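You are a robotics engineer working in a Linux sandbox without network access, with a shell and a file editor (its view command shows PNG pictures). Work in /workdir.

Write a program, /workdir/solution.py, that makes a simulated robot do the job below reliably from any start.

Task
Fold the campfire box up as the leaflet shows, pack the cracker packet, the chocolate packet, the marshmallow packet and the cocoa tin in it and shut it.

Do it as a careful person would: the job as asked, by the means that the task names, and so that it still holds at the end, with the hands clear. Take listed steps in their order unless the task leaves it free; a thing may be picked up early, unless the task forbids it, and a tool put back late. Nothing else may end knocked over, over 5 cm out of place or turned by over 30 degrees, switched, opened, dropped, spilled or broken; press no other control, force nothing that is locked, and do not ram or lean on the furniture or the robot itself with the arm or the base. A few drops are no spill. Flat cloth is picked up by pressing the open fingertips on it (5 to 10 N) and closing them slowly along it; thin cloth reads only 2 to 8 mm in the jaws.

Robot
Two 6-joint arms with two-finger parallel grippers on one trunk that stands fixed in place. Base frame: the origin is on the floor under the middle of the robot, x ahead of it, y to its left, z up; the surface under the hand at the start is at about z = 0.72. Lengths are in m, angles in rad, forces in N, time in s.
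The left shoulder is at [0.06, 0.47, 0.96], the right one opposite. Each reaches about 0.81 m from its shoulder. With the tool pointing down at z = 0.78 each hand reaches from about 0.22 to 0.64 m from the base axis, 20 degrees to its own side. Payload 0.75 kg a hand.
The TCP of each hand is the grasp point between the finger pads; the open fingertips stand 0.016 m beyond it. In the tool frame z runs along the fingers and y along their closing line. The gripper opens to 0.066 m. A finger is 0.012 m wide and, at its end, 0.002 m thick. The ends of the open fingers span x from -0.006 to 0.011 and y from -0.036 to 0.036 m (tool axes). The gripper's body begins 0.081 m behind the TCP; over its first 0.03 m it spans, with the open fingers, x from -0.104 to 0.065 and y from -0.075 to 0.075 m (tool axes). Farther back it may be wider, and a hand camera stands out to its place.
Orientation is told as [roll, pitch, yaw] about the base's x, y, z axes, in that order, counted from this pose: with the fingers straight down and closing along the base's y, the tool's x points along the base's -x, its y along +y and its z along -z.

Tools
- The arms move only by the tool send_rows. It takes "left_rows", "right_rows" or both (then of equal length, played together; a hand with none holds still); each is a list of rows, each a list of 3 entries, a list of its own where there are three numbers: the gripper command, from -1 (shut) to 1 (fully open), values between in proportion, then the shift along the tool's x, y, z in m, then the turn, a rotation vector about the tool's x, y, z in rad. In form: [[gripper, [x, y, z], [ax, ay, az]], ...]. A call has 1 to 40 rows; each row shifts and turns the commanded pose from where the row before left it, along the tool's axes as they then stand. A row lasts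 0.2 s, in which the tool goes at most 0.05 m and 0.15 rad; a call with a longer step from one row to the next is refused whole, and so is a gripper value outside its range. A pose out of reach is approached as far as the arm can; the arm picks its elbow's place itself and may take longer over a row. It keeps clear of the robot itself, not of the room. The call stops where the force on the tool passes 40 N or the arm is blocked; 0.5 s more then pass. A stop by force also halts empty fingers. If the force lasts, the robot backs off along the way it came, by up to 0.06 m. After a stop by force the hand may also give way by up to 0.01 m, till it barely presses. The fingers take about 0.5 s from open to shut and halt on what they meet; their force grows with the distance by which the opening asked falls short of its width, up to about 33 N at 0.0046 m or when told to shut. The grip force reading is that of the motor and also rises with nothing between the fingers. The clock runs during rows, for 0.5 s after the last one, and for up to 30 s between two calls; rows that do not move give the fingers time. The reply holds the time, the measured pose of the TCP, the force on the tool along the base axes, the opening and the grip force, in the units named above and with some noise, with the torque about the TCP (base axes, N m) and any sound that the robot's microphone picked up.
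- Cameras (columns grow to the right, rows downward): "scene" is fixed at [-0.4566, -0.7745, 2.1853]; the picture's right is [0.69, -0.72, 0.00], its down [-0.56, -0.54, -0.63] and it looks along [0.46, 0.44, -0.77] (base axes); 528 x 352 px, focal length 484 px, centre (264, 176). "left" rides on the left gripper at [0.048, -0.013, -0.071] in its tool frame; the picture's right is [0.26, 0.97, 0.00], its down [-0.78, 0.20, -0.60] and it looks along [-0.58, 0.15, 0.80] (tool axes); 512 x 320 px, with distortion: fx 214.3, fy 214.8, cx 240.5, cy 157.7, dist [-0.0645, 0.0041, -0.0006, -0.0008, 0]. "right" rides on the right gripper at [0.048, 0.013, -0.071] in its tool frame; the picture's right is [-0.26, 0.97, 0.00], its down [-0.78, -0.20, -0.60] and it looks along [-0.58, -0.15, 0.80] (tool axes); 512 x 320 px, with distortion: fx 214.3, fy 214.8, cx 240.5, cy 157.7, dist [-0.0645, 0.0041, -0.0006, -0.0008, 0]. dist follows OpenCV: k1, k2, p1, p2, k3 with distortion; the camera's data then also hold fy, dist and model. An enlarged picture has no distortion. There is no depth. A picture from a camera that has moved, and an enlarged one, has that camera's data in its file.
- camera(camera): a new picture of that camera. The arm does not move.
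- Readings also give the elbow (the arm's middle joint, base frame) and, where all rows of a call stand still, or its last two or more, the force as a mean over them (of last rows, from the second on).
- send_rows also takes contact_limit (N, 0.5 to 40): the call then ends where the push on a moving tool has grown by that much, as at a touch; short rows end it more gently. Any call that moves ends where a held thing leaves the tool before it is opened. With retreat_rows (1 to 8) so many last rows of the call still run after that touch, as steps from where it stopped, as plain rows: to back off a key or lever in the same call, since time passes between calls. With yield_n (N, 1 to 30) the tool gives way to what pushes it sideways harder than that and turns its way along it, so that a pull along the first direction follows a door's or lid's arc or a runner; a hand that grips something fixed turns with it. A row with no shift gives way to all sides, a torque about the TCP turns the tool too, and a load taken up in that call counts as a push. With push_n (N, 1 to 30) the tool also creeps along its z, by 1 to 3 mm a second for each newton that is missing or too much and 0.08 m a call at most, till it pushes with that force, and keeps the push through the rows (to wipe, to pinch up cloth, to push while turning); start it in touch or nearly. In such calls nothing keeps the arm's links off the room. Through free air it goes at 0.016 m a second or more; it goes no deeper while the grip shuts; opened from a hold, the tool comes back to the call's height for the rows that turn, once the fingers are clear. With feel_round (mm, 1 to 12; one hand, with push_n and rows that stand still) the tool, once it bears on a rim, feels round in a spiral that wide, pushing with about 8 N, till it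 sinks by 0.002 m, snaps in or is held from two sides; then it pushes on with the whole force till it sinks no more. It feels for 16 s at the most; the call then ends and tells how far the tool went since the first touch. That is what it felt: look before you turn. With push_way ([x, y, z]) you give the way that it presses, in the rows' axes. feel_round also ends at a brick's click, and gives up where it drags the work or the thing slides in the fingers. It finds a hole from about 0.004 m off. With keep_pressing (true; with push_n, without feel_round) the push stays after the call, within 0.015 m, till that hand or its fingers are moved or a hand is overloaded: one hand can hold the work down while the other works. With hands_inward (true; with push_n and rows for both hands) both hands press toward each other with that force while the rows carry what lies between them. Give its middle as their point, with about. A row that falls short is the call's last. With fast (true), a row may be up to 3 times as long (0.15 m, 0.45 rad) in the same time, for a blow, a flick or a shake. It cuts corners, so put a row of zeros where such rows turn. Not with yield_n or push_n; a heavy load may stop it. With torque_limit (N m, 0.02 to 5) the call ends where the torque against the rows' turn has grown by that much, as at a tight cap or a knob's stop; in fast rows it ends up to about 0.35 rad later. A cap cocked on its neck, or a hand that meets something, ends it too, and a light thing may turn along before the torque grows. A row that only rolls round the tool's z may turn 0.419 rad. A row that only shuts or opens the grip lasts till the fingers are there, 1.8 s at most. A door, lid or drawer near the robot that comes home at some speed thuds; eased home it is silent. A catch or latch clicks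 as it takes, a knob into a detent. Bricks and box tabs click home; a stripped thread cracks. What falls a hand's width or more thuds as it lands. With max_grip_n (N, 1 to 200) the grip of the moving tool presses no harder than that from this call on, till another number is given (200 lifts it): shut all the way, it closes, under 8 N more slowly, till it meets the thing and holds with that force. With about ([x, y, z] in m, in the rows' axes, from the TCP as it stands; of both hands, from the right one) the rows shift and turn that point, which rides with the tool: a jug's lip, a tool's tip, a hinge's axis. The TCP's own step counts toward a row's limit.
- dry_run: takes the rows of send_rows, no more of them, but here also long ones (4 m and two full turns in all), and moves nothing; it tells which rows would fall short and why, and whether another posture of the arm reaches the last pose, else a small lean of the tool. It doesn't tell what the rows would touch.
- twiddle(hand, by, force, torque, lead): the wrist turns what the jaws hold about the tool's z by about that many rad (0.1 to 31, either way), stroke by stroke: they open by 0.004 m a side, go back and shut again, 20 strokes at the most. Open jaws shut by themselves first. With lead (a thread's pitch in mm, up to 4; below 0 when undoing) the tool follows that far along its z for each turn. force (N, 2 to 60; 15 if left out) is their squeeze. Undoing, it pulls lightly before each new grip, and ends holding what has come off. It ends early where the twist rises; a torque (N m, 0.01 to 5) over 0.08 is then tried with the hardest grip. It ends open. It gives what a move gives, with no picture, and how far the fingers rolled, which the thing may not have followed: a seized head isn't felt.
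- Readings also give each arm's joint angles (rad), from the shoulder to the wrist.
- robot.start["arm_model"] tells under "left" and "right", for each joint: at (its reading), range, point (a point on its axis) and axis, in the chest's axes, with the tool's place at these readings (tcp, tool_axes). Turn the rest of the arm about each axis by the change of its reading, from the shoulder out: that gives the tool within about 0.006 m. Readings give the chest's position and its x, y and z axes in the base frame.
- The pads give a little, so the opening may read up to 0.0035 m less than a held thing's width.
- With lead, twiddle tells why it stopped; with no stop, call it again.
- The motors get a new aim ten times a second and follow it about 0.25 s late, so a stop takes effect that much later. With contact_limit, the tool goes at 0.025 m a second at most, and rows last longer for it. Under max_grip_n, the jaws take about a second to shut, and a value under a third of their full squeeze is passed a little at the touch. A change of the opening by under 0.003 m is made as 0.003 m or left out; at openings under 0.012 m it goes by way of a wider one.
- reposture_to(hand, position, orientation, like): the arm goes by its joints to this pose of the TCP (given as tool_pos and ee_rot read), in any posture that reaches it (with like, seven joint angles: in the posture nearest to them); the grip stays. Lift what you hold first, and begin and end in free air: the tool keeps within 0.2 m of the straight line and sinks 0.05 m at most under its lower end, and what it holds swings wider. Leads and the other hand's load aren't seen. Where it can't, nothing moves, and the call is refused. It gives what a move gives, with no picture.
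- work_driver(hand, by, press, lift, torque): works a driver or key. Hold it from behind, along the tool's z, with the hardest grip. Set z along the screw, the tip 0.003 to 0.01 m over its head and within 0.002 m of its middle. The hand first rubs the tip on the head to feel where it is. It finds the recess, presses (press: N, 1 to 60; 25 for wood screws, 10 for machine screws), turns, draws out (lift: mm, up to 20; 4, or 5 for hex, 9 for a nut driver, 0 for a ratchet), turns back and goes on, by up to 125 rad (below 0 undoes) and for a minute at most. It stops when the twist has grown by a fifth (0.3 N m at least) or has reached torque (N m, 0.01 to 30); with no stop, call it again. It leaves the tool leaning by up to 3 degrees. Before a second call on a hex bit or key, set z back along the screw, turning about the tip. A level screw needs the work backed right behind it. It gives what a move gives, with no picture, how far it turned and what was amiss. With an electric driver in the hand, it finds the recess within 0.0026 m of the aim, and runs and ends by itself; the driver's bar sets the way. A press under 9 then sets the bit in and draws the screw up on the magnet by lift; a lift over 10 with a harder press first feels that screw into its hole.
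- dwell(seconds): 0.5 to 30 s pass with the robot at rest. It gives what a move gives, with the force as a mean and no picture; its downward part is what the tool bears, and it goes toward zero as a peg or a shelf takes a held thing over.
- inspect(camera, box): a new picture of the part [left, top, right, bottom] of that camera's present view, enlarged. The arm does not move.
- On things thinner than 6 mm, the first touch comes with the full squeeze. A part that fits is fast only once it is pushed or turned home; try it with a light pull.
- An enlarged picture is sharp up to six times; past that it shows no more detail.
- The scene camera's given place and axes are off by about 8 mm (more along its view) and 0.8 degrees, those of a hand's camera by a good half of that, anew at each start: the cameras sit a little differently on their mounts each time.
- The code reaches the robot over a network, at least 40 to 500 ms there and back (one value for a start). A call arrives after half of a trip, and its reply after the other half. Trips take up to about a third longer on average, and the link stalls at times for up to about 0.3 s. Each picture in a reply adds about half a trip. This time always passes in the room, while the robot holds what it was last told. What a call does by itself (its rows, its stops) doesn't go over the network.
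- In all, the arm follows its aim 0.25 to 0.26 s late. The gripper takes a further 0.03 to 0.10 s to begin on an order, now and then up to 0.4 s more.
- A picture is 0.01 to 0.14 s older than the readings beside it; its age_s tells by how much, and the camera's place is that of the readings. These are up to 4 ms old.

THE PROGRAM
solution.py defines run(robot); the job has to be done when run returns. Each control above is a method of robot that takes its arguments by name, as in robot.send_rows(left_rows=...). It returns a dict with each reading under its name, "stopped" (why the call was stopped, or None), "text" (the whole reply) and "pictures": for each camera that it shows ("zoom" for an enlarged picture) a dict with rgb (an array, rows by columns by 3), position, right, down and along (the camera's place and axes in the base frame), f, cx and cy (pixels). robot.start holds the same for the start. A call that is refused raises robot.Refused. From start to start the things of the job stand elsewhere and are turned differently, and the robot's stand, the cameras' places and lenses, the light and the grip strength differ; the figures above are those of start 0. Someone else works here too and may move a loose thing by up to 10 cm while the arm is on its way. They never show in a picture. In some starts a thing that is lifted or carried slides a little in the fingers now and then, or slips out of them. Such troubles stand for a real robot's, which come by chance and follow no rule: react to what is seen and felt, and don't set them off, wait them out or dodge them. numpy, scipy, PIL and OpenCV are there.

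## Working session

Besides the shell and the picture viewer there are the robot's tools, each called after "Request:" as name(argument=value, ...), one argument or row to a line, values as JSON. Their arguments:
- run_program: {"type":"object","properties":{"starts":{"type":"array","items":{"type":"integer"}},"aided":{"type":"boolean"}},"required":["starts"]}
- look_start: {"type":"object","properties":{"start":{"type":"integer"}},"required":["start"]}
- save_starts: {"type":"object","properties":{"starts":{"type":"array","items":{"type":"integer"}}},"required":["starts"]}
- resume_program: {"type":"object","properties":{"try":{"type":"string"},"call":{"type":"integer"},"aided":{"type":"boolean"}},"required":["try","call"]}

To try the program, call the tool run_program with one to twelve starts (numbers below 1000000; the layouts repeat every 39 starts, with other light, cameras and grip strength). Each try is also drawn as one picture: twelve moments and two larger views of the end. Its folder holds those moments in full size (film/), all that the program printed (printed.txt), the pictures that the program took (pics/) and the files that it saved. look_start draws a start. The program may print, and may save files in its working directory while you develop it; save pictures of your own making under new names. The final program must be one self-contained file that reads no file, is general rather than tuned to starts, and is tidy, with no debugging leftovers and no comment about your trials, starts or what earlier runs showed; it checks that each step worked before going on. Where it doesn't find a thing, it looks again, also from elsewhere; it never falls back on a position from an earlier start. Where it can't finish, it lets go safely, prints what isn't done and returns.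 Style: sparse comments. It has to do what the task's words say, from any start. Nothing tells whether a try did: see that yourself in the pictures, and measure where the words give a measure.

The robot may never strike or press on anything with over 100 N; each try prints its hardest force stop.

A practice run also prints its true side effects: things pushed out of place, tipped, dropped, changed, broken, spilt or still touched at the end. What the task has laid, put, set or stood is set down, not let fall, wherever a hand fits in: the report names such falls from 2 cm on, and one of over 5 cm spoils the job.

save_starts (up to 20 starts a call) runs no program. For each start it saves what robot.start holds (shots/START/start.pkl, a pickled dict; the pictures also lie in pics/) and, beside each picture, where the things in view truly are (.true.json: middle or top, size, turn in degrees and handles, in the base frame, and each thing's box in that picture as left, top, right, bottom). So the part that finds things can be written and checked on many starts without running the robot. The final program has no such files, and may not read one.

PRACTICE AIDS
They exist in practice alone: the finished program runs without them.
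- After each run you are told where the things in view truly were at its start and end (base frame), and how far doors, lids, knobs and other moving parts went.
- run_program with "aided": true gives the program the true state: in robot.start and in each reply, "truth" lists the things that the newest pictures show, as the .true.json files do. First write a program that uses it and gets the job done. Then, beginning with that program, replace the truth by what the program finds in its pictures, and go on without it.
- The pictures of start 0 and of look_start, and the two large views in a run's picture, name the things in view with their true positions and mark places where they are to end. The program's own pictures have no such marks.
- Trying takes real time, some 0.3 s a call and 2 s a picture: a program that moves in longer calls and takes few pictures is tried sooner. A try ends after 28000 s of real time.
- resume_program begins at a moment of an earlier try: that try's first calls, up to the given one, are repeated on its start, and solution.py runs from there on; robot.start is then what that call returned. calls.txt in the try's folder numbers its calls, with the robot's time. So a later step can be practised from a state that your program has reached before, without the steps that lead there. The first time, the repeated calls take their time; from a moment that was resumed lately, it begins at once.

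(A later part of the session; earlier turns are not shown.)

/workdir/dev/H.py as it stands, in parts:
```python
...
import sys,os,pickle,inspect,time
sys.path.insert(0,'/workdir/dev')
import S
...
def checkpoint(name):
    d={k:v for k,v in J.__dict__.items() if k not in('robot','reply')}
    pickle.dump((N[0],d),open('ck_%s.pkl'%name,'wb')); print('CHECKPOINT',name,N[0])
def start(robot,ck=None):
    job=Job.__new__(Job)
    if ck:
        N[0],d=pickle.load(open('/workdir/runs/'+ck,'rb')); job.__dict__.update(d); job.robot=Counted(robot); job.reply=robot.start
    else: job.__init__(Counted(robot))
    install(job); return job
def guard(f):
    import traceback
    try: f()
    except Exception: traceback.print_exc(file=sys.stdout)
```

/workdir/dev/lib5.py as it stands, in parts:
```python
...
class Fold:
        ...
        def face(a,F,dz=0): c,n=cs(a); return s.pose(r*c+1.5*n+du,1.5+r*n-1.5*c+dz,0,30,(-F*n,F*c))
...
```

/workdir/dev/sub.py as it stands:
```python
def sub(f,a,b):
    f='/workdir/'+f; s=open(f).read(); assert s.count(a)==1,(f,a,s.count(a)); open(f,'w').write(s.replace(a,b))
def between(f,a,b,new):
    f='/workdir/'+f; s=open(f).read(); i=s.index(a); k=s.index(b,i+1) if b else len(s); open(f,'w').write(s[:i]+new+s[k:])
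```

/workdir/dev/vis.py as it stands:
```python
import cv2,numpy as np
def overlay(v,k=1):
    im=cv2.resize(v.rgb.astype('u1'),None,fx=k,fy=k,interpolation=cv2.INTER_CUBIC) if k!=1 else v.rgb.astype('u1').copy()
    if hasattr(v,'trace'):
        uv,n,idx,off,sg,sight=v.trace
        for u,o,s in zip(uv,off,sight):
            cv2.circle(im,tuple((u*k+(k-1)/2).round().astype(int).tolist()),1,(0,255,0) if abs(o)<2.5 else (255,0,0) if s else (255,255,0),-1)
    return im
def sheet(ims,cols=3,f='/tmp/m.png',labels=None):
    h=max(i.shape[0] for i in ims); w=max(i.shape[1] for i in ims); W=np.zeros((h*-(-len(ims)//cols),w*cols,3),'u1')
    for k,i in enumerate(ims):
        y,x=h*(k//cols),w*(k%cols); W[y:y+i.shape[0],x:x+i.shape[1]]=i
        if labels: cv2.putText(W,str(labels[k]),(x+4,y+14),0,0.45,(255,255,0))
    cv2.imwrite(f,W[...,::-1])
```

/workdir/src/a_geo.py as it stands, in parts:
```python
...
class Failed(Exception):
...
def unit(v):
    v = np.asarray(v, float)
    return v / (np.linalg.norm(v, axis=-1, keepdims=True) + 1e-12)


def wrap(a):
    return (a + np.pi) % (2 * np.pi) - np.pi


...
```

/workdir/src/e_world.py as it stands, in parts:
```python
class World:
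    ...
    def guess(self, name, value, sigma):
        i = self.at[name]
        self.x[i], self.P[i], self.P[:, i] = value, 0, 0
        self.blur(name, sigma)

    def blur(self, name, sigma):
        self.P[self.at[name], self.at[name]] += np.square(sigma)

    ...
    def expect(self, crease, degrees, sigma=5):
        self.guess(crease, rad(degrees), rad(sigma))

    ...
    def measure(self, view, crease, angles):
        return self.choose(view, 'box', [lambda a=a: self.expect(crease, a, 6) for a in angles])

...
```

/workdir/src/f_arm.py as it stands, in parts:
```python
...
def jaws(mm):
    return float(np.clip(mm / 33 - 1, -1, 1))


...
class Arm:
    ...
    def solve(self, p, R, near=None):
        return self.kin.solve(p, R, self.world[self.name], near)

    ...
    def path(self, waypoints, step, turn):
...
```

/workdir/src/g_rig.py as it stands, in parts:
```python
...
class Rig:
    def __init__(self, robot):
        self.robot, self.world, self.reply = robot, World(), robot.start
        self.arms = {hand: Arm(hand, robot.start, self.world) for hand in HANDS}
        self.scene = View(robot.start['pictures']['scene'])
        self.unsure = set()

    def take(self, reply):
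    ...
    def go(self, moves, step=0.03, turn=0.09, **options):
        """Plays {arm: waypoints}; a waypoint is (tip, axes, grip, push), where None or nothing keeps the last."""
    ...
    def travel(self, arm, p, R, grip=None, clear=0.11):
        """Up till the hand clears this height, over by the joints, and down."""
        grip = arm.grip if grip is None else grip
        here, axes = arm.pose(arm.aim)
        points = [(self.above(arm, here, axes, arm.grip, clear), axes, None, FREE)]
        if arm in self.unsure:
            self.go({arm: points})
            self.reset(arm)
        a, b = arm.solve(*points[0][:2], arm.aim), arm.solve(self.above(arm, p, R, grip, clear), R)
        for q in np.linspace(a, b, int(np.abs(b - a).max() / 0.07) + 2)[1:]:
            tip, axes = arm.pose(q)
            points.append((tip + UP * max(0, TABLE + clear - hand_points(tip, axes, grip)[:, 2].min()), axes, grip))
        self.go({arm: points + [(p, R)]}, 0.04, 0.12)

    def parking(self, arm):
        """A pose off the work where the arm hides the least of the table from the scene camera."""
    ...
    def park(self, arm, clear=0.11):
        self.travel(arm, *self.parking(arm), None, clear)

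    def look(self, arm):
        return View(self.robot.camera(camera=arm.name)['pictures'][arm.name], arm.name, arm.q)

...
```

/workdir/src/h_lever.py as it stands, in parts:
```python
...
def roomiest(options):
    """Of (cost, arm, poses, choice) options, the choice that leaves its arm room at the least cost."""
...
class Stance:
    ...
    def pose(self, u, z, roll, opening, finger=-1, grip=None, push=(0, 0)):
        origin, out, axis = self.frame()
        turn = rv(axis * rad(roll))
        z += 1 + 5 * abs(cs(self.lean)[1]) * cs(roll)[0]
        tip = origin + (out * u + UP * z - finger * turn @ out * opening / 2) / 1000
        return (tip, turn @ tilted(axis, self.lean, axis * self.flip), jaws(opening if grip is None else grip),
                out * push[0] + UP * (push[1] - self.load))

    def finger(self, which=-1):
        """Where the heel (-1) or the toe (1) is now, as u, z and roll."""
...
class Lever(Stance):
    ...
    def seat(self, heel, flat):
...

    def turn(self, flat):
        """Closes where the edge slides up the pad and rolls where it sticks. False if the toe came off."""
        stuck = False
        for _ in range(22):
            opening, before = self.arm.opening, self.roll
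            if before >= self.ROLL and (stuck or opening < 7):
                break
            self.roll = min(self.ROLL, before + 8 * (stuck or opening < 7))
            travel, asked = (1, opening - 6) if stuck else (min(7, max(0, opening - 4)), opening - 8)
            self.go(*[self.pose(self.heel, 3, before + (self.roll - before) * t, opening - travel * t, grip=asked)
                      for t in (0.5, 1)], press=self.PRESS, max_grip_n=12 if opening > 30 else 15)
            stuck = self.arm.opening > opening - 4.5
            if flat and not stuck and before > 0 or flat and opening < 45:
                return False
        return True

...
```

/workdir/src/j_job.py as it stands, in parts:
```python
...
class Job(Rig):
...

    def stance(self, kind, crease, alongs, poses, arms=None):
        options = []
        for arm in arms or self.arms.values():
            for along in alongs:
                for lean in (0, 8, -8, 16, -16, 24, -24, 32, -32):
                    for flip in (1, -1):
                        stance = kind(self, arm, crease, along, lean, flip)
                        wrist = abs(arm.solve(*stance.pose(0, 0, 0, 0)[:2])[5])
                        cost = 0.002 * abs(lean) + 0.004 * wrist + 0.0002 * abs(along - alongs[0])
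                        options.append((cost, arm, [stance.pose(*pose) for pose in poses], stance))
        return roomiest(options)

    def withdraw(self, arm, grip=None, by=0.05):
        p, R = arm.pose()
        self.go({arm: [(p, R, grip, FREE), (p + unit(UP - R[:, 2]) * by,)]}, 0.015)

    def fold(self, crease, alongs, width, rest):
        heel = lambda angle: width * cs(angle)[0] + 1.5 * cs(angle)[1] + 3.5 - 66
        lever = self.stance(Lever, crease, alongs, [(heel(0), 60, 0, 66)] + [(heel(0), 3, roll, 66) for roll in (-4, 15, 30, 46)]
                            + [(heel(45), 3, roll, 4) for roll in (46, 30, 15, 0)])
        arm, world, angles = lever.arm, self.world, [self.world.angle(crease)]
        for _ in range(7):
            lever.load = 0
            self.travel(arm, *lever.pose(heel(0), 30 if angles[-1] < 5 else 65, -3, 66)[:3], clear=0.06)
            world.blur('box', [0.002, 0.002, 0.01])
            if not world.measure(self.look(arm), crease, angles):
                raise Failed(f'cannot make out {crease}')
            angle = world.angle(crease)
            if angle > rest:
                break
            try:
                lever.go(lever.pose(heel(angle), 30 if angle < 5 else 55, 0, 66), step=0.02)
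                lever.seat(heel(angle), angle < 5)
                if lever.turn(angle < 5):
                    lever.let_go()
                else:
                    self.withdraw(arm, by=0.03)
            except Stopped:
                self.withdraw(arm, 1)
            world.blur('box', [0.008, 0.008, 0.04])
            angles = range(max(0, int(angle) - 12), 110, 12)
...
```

```bash
cd /workdir
python3 - <<'E'
import sys; sys.path.insert(0,'/workdir/dev')
from sub import *
between('src/h_lever.py','    def turn(',None,'''    def pushed_to(self):
        """The angle that a panel has at least when the toe's tip bears on its face."""
        u, z, _ = self.finger(1)
        r = np.hypot(u, z - 1.5)
        return np.degrees(np.arctan2(z - 1.5, u) + np.arcsin(2.7 / r)) if r > 12 else 90

    def turn(self, flat, top):
        """Closes where the edge slides up the pad and rolls where it sticks. False if the toe came off."""
        stuck = False
        for _ in range(24):
            opening, before, reached = self.arm.opening, self.roll, self.pushed_to()
            if reached > top - 2 or opening < 9 or stuck and before >= self.ROLL:
                break
            self.roll = min(self.ROLL, before + (8 if stuck or reached > 100 else 0))
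            near = reached > top - 14 or opening < 15
            travel, asked = (1, opening - 6) if stuck else (3, opening - 3.5) if near else (7, opening - 7.5)
            self.go(*[self.pose(self.heel, 3, before + (self.roll - before) * t, opening - travel * t, grip=asked)
                      for t in (0.5, 1)], press=self.PRESS, max_grip_n=12 if reached < 100 else 16)
            stuck = self.arm.opening > opening - (2 if near else 4.5)
            if flat and (not stuck and before > 0 or opening < 45):
                return False
        return True

    def let_go(self):
        heel, opening, back = self.finger()[0], self.arm.opening, max(self.roll - 18, 3)
        self.go(self.pose(heel, 3, self.roll, opening, grip=opening - 4))
        self.load = 8
        self.go(self.pose(heel, 3, back, opening, grip=opening - 4),
                *[self.pose(heel, 3, back, d) for d in np.linspace(opening, 66, int((66 - opening) / 5) + 2)],
                self.pose(heel, 3, 3, 66))
        self.load = 0
        heel = self.finger()[0]
        self.go(self.pose(heel, 3, 3, 66), self.pose(heel, 15, 3, 66))
''')
between('src/j_job.py','    def stance(',None,'''    def stance(self, kind, crease, alongs, poses, arms=None):
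        options = []
        for arm in arms or self.arms.values():
            for along in alongs:
                for lean in (0, 8, -8, 16, -16, 24, -24, 32, -32):
                    for flip in (1, -1):
                        stance = kind(self, arm, crease, along, lean, flip)
                        wrist = abs(arm.solve(*stance.pose(0, 0, 0, 0)[:2])[5])
                        cost = 0.002 * abs(lean) + 0.004 * wrist + 0.0002 * abs(along - alongs[0]) + 0.02 * (arm not in self.out)
                        options.append((cost, arm, poses(stance), stance))
        return roomiest(options)

    def alone(self, arm):
        for other in self.out - {arm}:
            self.park(other)

    def withdraw(self, arm, wider=0, by=0.05):
        p, R = arm.pose()
        self.go({arm: [(p, R, jaws(arm.opening + wider), FREE), (p + unit(UP - 2 * R[:, 2]) * by,)]}, 0.015)

    def fold(self, crease):
        width, alongs, top = FOLDS[crease[0] if isinstance(crease, tuple) else crease]
        world, angles = self.world, [self.world.angle(crease)]
        heel = lambda: width * cs(world.angle(crease))[0] + 1.5 * cs(world.angle(crease))[1] + 3.5 - 66
        poses = lambda s: ([s.pose(heel(), 55, 0, 66)] + [s.pose(heel(), 3, roll, 66) for roll in (-4, 15, 30)]
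                           + [s.pose(heel(), 3, 46, 50 if heel() > -30 else 25), s.pose(heel(), 3, 46, 8), s.pose(heel(), 3, 20, 25)])
        for _ in range(9):
            lever = self.stance(Lever, crease, alongs, poses)
            arm = lever.arm
            self.alone(arm)
            self.travel(arm, *lever.pose(heel(), 30 if angles[-1] < 5 else 60, 0, 66)[:3], clear=0.06)
            world.blur('box', [0.002, 0.002, 0.01])
            if not world.measure(self.look(arm), crease, angles):
                raise Failed(f'cannot make out {crease}')
            angle = world.angle(crease)
            if angle > 0.6 * (top - 12) - 7:
                break
            try:
                lever.go(lever.pose(heel(), 30 if angle < 5 else 55, 0, 66), step=0.02)
                lever.seat(heel(), angle < 5)
                if lever.turn(angle < 5, top):
                    lever.let_go()
                else:
                    self.withdraw(arm, by=0.03)
            except Stopped:
                self.withdraw(arm, 6)
            world.blur('box', [0.008, 0.008, 0.04])
            angles = range(max(0, int(angle) - 12), 110, 12)
            world.expect(crease, min(angle + 20, 90))

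    def shift(self, goal, handles):
        """Slides the box to the goal by one of its standing walls."""
        world = self.world
        for _ in range(5):
            start = world['box']
            way = np.r_[goal[:2] - start[:2], wrap(goal[2] - start[2])]
            if (np.abs(way) < (0.008, 0.015, 0.04)).all():
                return
            options = []
            for crease in handles:
                width, alongs, _ = FOLDS[crease[0] if isinstance(crease, tuple) else crease]
                angle = world.angle(crease)
                grasp = lambda s, r, opening, grip=None: s.pose(*np.multiply(cs(s.angle), r), s.angle - 90, opening, 0, grip)

                for part in (1, 0.6, 0.3):
                    def poses(s):
                        s.angle, s.width, s.part, s.crease = angle, width, part, crease
                        return [grasp(s, width + 25, 30)] + [carried(grasp(s, width - 16, 30), start, way * part * t) for t in (0, 0.5, 1)]
                    try:
                        options.append(self.stance(Stance, crease, alongs, poses))
                        break
                    except Failed:
                        pass
            if not options:
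                raise Failed('no hand reaches a wall to slide the box by')
            s = max(options, key=lambda s: s.part)
            self.alone(s.arm)
            self.travel(s.arm, *grasp(s, s.width + 25, 30)[:3], clear=0.06)
            held = grasp(s, s.width - 16, 30, 0)
            s.go(grasp(s, s.width - 16, 30), step=0.01)
            s.go(held, max_grip_n=20)
            lifted = (held[0] + UP * 0.003, *held[1:])
            s.go(*[carried(lifted, start, way * s.part * t) for t in np.linspace(0, 1, 6)], carried(held, start, way * s.part), step=0.012)
            self.withdraw(s.arm, 25, 0.045)
            world.guess('box', start + way * s.part, [0.012, 0.012, 0.06])
            if not world.see(self.look(s.arm)):
                raise Failed('lost sight of the box')


def carried(pose, place, way):
    """The pose, moved along with a thing at this place that goes this way (x, y, yaw)."""
    centre, turn = np.r_[place[:2], 0], rz(way[2])
    return (centre + turn @ (pose[0] - centre) + np.r_[way[:2], 0], turn @ pose[1], *pose[2:])


FOLDS = {'side': (50.2, (0, 30, -30, 55, -55), 143), 'wing': (42, (235, 260, 210), 164), 'flap': (42, (0, 30, -30), 171)}
''')
sub('src/g_rig.py',"        self.unsure = set()\n","        self.unsure, self.out = set(), set()\n")
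sub('src/g_rig.py',"        self.travel(arm, *self.parking(arm), None, clear)\n","        self.travel(arm, *self.parking(arm), None, clear)\n        self.out.discard(arm)\n")
sub('src/g_rig.py',"        grip = arm.grip if grip is None else grip\n","        grip = arm.grip if grip is None else grip\n        self.out.add(arm)\n")
sub('dev/H.py',"job.reply=robot.start\n","job.reply=robot.start; job.__dict__.setdefault('out',set())\n")
E
cat > solution.py <<'E'
import sys,os; sys.path.insert(0,'/workdir/dev')
from H import *
def run(robot):
    j=start(robot,'042_start2/ck_drag.pkl'); guard(lambda:job(j))
def job(j):
    j.fold(('side',-1)); checkpoint('s1')
    j.shift(np.array([0.395,-0.09,0]),[('side',-1)]); checkpoint('s1b')
    j.fold(('side',1)); checkpoint('s2')
E
```

```text
(no output)
```

Request:
resume_program(
  try="042_start2",
  call=35,
  aided=true,
)

```text
start 2: the program ran to its end; ended at 479 s after 237 calls; force stops 1, the hardest at 40 N; side effects: none; picture: runs/044_start2/film.png
truly, at the start (base frame, m): campfire box middle [0.41, -0.009, 0.721], turned -7.0 degrees; cracker packet middle [0.58, -0.298, 0.734], turned 128.0 degrees; campfire box inside top [0.411, -0.008, 0.723], turned -7.0 degrees; chocolate packet middle [0.45, -0.364, 0.729], turned -122.0 degrees; marshmallow packet middle [0.596, 0.399, 0.734], turned -98.0 degrees; cocoa tin middle [0.402, 0.413, 0.734], turned 51.0 degrees; campfire box lid flap middle [0.448, 0.309, 0.721], turned to 0.0 degrees (shut 90.0, open 0.0); campfire box lid middle [0.436, 0.207, 0.721], turned to 0.0 degrees (shut 90.0, open 0.0); campfire box left lid wing middle [0.331, 0.223, 0.721], turned to 0.0 degrees (shut 90.0, open 0.0); campfire box left front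 ear middle [0.282, -0.107, 0.721], turned to -0.0 degrees (shut 90.0, open 0.0); campfire box right lid wing middle [0.542, 0.198, 0.721], turned to 0.0 degrees (shut 90.0, open 0.0); campfire box wall top middle [0.394, -0.149, 0.721], turned to -0.0 degrees (shut 90.0, open 0.0); campfire box front wall middle [0.398, -0.12, 0.721], turned to -0.0 degrees (shut 90.0, open 0.0); campfire box inner wall middle [0.391, -0.176, 0.721], turned to -0.0 degrees (shut 90.0, open 0.0); campfire box back wall middle [0.423, 0.102, 0.721], turned to -0.0 degrees (shut 90.0, open 0.0); campfire box left side middle [0.295, 0.004, 0.721], turned to 0.0 degrees (shut 90.0, open 0.0)
truly, at the end (base frame, m): campfire box middle [0.313, -0.095, 0.722], turned -12.0 degrees; cracker packet middle [0.58, -0.298, 0.734], turned 128.0 degrees; campfire box inside top [0.313, -0.094, 0.723], turned -12.0 degrees; chocolate packet middle [0.45, -0.364, 0.729], turned -122.0 degrees; marshmallow packet middle [0.596, 0.399, 0.734], turned -98.0 degrees; cocoa tin middle [0.402, 0.413, 0.734], turned 51.0 degrees; campfire box right side middle [0.412, -0.116, 0.745], turned to 67.2 degrees (shut 90.0, open 0.0); campfire box right back ear middle [0.435, -0.008, 0.745], turned to 0.5 degrees (shut 90.0, open 0.0); campfire box right front ear middle [0.388, -0.226, 0.745], turned to 0.4 degrees (shut 90.0, open 0.0); campfire box back wall middle [0.336, 0.014, 0.722], turned to 0.0 degrees (shut 90.0, open 0.0); campfire box front wall middle [0.289, -0.204, 0.722], turned to 0.0 degrees (shut 90.0, open 0.0); campfire box wall top middle [0.283, -0.232, 0.722], turned to 0.2 degrees (shut 90.0, open 0.0); campfire box inner wall middle [0.277, -0.26, 0.722], turned to 0.2 degrees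 (shut 90.0, open 0.0); campfire box left side middle [0.216, -0.074, 0.746], turned to 72.9 degrees (shut 90.0, open 0.0); campfire box right lid wing middle [0.463, 0.099, 0.722], turned to 0.1 degrees (shut 90.0, open 0.0); campfire box left back ear middle [0.239, 0.034, 0.745], turned to -1.2 degrees (shut 90.0, open 0.0)
truly, parts that move: campfire box lid flap turns from 90 (shut) to 0 (open) degrees: 0 at the start, 0 to 0 on the way, 0 at the end; campfire box lid turns from 90 (shut) to 0 (open) degrees: 0 at the start, -0.2 to 0 on the way, -0 at the end; campfire box left lid wing turns from 90 (shut) to 0 (open) degrees: 0 at the start, 0 to 0.5 on the way, 0.5 at the end; campfire box left front ear turns from 90 (shut) to 0 (open) degrees: -0 at the start, -1.8 to -0 on the way, -1 at the end; campfire box right lid wing turns from 90 (shut) to 0 (open) degrees: 0 at the start, 0 to 0.1 on the way, 0.1 at the end; campfire box wall top turns from 90 (shut) to 0 (open) degrees: -0 at the start, -0 to 0.3 on the way, 0.2 at the end; campfire box front wall turns from 90 (shut) to 0 (open) degrees: -0 at the start, -0.5 to 0.6 on the way, 0 at the end; campfire box inner wall turns from 90 (shut) to 0 (open) degrees: -0 at the start, -0 to 0.3 on the way, 0.2 at the end
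```

```bash
cd /workdir; dev/o | grep -v -e ' seat ' -e 'travel:' | awk '/ turn /{l=$0;next} {if(l)print l; l=""; print}'
```

```text
  VIEW 37 right ok n86 0.99  |  b[4 -1 -0]
#38 95 fold r[-113 -58 28] e[-0.8 -3.3 -2.9] F[-3 -6 2] o66  b[4 -1 -0]  
#49 110 turn r A[-7.2 4.0 29.5] B[36.2 28.5] o49.9 S0 F[7 -7 22] T-0.57 ls=9 b[4 -1 -0]  
#50 112 withdraw r[-98 -59 41] e[-2.1 -3.2 -4.3] F[-1 -2 -5] o49 ls=9 b[4 -1 -0]  
  VIEW 52 right ok n142 0.99 ls=7 | ls=9 b[5 -2 0]
#53 117 fold r[-112 -57 54] e[-0.0 -1.5 -1.9] F[-0 2 2] o66 ls=9 b[5 -2 0]  
#65 134 turn r A[-3.0 4.6 46.2] B[29.1 38.1] o46.4 S11 F[10 -11 22] T-0.56 ls=56 b[8 3 0]  
#66 136 let_go r A[-2.8 5.0 45.0] B[29.8 37.6] o46.2 S11 F[-5 6 9] T-0.08 ls=54 b[8 3 0]  
#67 140 let_go r A[-3.6 3.9 2.9] B[62.1 7.2] o65.8 S0 F[-3 7 4] T-0.06 ls=27 b[8 3 0]  
#68 142 let_go r A[-2.7 11.0 3.0] B[63.0 14.5] o65.8 S0 F[-2 4 -5] T-0.08 ls=27 b[8 3 0]  
  VIEW 70 right ok n125 0.99 ls=26 | ls=27 b[3 -0 0]
#71 147 fold r[-109 -57 53] e[-1.2 -2.1 -3.3] F[-4 -8 3] o66 ls=27 b[3 -0 0]  
#81 162 turn r A[-4.4 13.2 38.7] B[20.0 32.7] o31.3 S8 F[-1 0 11] T-0.02 ls=73 b[11 3 0] ERR stopped in row 4 (right hand): the force on the tool passed its limit at 40 N (the readings are from after 
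#82 164 withdraw r[-78 -51 68] e[-1.1 1.5 -0.5] F[0 -0 -5] o38 ls=46 b[32 8 2 t11]  
  VIEW 87 right ok n45 1.00 ls=31 | fw=1 ls=37 b[2 3 0]
#88 180 fold r[-105 -55 56] e[0.7 0.0 -0.4] F[-4 -7 1] o66 fw=1 ls=37 rbe=1 b[2 3 0]  
#104 202 turn r A[-12.3 4.4 40.1] B[-5.9 9.8] o8.4 S9 F[11 -12 26] T-0.19 lbe=-2 lfe=-2 ls=135 rbe=1 b[3 4 0]  
#105 203 let_go r A[-7.9 5.2 39.1] B[-5.0 7.5] o3.7 S3 F[-0 -0 2] T-0.10 lbe=-1 lfe=-1 ls=123 rbe=1 b[7 5 1] ERR stopped in row 1 (right hand): the held thing left the tool; the commanded pose is now 
#106 205 withdraw r[-60 -51 56] e[2.7 1.0 3.7] F[1 1 -4] o10 bw=-1 lbe=-1 lfe=-1 ls=103 rbe=1 b[31 9 2 t11]  
  VIEW 110 right ok n44 1.00 ls=74 | lbe=-1 lfe=-1 ls=74 rfe=1 b[4 1 1]
CHECKPOINT s1 110
#113 224 shift r[-101 -0 33] e[-0.5 -0.3 -0.4] F[-4 -7 3] o30 lbe=-1 lfe=-1 ls=74 b[4 1 1]  
#114 226 shift r[-100 2 34] e[0.5 2.3 -0.1] F[-2 -6 3] o2 lbe=-1 lfe=-1 ls=74 b[4 1 1]  
#115 229 shift r[-162 -42 33] e[0.4 -0.1 -0.4] F[1 2 5] o2 lbe=-1 lfe=-1 ls=74 b[-57 -36 5]  
#116 230 withdraw r[-170 -41 77] e[0.3 2.0 -0.6] F[3 7 -4] o27 lbe=-1 lfe=-1 ls=74 b[-57 -36 5]  
  VIEW 117 right ok n89 1.00 ls=74 | lbe=-1 lfe=-1 ls=74 b[4 -4 1]
CHECKPOINT s1b 117
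  VIEW 119 right ok n103 0.96 ls=74 | lbe=-1 lfe=-1 ls=74 rbe=1 rfe=1 b[4 -2 1]
#120 236 fold r[113 -55 29] e[0.6 -0.1 -2.2] F[10 7 -6] o66 lbe=-1 lfe=-1 ls=74 rbe=1 rfe=1 b[4 -2 1]  
#132 254 turn r A[-15.5 3.6 12.3] B[35.3 14.6] o52.0 S0 F[8 -6 18] T-0.75 lbe=-1 lfe=-1 ls=74 rbe=1 rfe=1 b[-2 -4 -1]  
#133 257 withdraw r[98 -59 39] e[0.9 0.9 -0.9] F[8 8 -5] o53 lbe=-1 lfe=-1 ls=74 rbe=1 rfe=1 b[-3 -4 -1]  
  VIEW 135 right ok n104 0.99 ls=74 rs=2 | lbe=-1 lfe=-1 ls=74 rbe=1 rfe=1 b[4 1 0]
#136 262 fold r[112 -54 31] e[0.2 0.7 -0.2] F[2 1 2] o66 lbe=-1 lfe=-1 ls=74 rbe=1 rfe=1 b[4 1 0]  
#148 278 turn r A[-13.8 3.7 12.5] B[33.0 14.1] o48.0 S0 F[7 -7 16] T-0.64 lbe=-1 lfe=-1 ls=74 rbe=1 b[-3 -1 -2]  
#149 280 withdraw r[97 -58 39] e[0.5 1.2 -0.1] F[6 7 -5] o49 lbe=-1 lfe=-1 ls=74 rbe=1 b[-3 -1 -2]  
  VIEW 151 right ok n99 0.99 ls=74 | lfe=-1 ls=74 rbe=1 b[4 1 0]
#152 286 fold r[112 -29 31] e[-0.4 1.1 0.4] F[2 1 2] o66 lfe=-1 ls=74 rbe=1 b[4 1 0]  
#162 299 turn r A[-12.8 3.4 12.0] B[35.4 13.7] o49.3 S0 F[8 -7 16] T-0.62 lfe=-1 ls=73 rbe=1 b[-5 -2 -2]  
#163 302 withdraw r[99 -34 39] e[0.5 1.2 -0.5] F[6 7 -5] o50 lbe=-1 lfe=-1 ls=73 rbe=1 b[-6 -2 -2]  
  VIEW 165 right ok n92 0.99 ls=74 | lbe=-1 ls=73 rbe=1 b[4 0 -0]
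#166 307 fold r[113 1 31] e[0.7 0.8 0.4] F[2 2 2] o66 lbe=-1 ls=73 rbe=1 b[4 0 -0]  
#178 326 turn r A[-13.9 4.1 12.3] B[36.9 15.1] o52.0 S0 F[6 -7 17] T-0.72 lbe=-1 ls=73 rbe=1 b[-2 -2 -1]  
#179 328 withdraw r[98 -2 40] e[-0.6 2.0 -0.6] F[8 9 -5] o53 lbe=-1 ls=73 rbe=1 b[-3 -4 -1]  
  VIEW 181 right ok n92 0.99 ls=74 | lbe=-1 ls=73 rbe=1 b[5 0 -0]
#182 333 fold r[112 1 30] e[-0.2 0.8 -1.2] F[1 1 3] o66 lbe=-1 ls=73 rbe=1 b[5 0 -0]  
#193 352 turn r A[-13.0 4.2 20.2] B[34.6 21.7] o50.8 S0 F[5 -7 20] T-0.72 lbe=-1 ls=73 rbe=1 rs=2 b[-2 -2 -1]  
#194 354 withdraw r[95 -3 42] e[-0.6 1.4 -1.3] F[6 8 -6] o52 lbe=-1 ls=73 rbe=1 rs=2 b[-2 -2 -1]  
  VIEW 196 right ok n94 1.00 ls=74 rs=2 | lbe=-1 ls=73 rbe=1 rs=2 b[4 -1 -0]
#197 359 fold r[112 -1 30] e[0.3 -0.5 -0.5] F[2 1 2] o66 lbe=-1 ls=73 rbe=1 rs=2 b[4 -1 -0]  
#209 376 turn r A[-8.8 4.3 28.0] B[29.6 24.7] o43.5 S0 F[4 -4 19] T-0.46 lbe=-1 ls=73 rbe=1 rs=8 b[-5 -3 -2]  
#210 379 withdraw r[92 -4 43] e[-0.3 1.3 -1.1] F[4 7 -5] o45 lbe=-1 ls=73 rbe=1 rs=8 b[-6 -3 -2]  
  VIEW 212 right ok n90 0.99 ls=74 rs=10 | lbe=-1 ls=73 rbe=1 rs=8 b[3 1 -0]
#213 384 fold r[111 1 55] e[-0.4 1.0 -1.4] F[7 10 -4] o66 lbe=-1 ls=73 rbe=1 rs=8 b[3 1 -0]  
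#226 403 turn r A[-9.8 4.4 44.8] B[23.5 37.5] o46.9 S12 F[-2 4 32] T-0.90 lbe=-1 ls=73 rbe=1 rs=53 b[-6 -1 -1]  
#227 404 let_go r A[-9.6 4.8 44.9] B[23.6 37.9] o46.9 S11 F[-2 8 19] T-0.56 lbe=-1 ls=73 rbe=1 rs=53 b[-6 -1 -1]  
#228 409 let_go r A[-12.6 3.8 2.9] B[53.3 7.1] o66.0 S0 F[-7 10 13] T-0.25 lbe=-1 ls=73 rbe=1 rs=25 b[-6 -0 -1]  
#229 411 let_go r A[-13.3 13.2 3.2] B[52.6 16.8] o66.0 S0 F[6 -7 -6] T-0.01 lbe=-1 ls=73 rbe=1 rs=25 b[-6 1 -1]  
  VIEW 231 right ok n87 0.99 ls=74 rs=22 | lbe=-1 ls=73 rbe=1 rs=25 b[4 1 -0]
#232 415 fold r[110 1 56] e[0.8 0.5 -0.5] F[7 10 -4] o66 lbe=-1 ls=73 rbe=1 rs=25 b[4 1 -0]  
#246 432 turn r A[-12.1 3.4 -0.5] B[-4.0 3.3] o8.1 S3 F[4 -3 18] T-0.27 lbe=-1 ls=73 rbe=1 rs=79 b[-6 -1 -1]  
#247 433 let_go r A[-12.9 3.3 -0.8] B[-6.0 3.2] o6.9 S3 F[-6 10 30] T-0.15 lbe=-1 ls=73 rbe=1 rs=80 b[-7 -1 -1]  
#248 438 let_go r A[-16.9 3.4 2.3] B[49.1 6.1] o66.0 S1 F[-8 11 14] T-0.27 lbe=-1 ls=73 rbe=1 rs=44 b[-10 2 -0]  
#249 440 let_go r A[-16.4 14.0 3.2] B[49.0 17.6] o65.5 S0 F[5 -9 -4] T-0.04 lbe=-1 ls=73 rbe=1 rs=44 b[-10 3 -0]  
  VIEW 251 right ok n80 1.00 ls=74 rs=42 | lbe=-1 ls=73 rbe=1 rs=44 b[5 -0 1]
#252 444 fold r[100 2 56] e[-0.1 1.8 -0.5] F[6 11 -4] o66 lbe=-1 ls=73 rbe=1 rs=44 b[5 -0 1]  
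#269 471 turn r A[-18.7 4.5 30.9] B[-8.7 10.5] o11.7 S2 F[1 0 30] T-0.41 lbe=-1 lfe=-1 ls=73 rs=121 b[0 -3 -0]  
#270 472 let_go r A[-15.9 4.7 31.6] B[-8.0 9.5] o9.2 S4 F[-2 5 30] T-0.08 lbe=-1 lfe=-1 ls=73 rs=123 b[0 -3 -0]  
#271 477 let_go r A[-19.8 3.8 2.8] B[46.1 7.0] o66.0 S0 F[-6 11 13] T-0.27 lbe=-1 ls=73 rs=67 b[-10 -1 -0]  
#272 479 let_go r A[-19.0 14.1 3.0] B[46.9 17.6] o66.0 S0 F[2 -3 -6] T0.15 lbe=-1 ls=73 rs=67 b[-9 0 -0]  
CHECKPOINT s2 272
```

```bash
cd /workdir; ls; wc -l src/*.py dev/*.py
```

```text
dev
pics
runs
shots
solution.py
src
start0
  110 src/a_geo.py
   92 src/b_shapes.py
   97 src/c_view.py
   63 src/d_fit.py
  116 src/e_world.py
   99 src/f_arm.py
  108 src/g_rig.py
  104 src/h_lever.py
  135 src/j_job.py
   71 dev/H.py
    3 dev/S.py
   57 dev/exp30.py
   25 dev/fitkp.py
   25 dev/lay.py
  113 dev/lib0.py
   98 dev/lib1.py
  155 dev/lib2.py
   69 dev/lib3.py
   28 dev/lib4.py
   91 dev/lib5.py
   61 dev/lib6.py
   21 dev/mont.py
   28 dev/pics.py
   17 dev/plot.py
    4 dev/sub.py
   14 dev/vis.py
 1804 total
```

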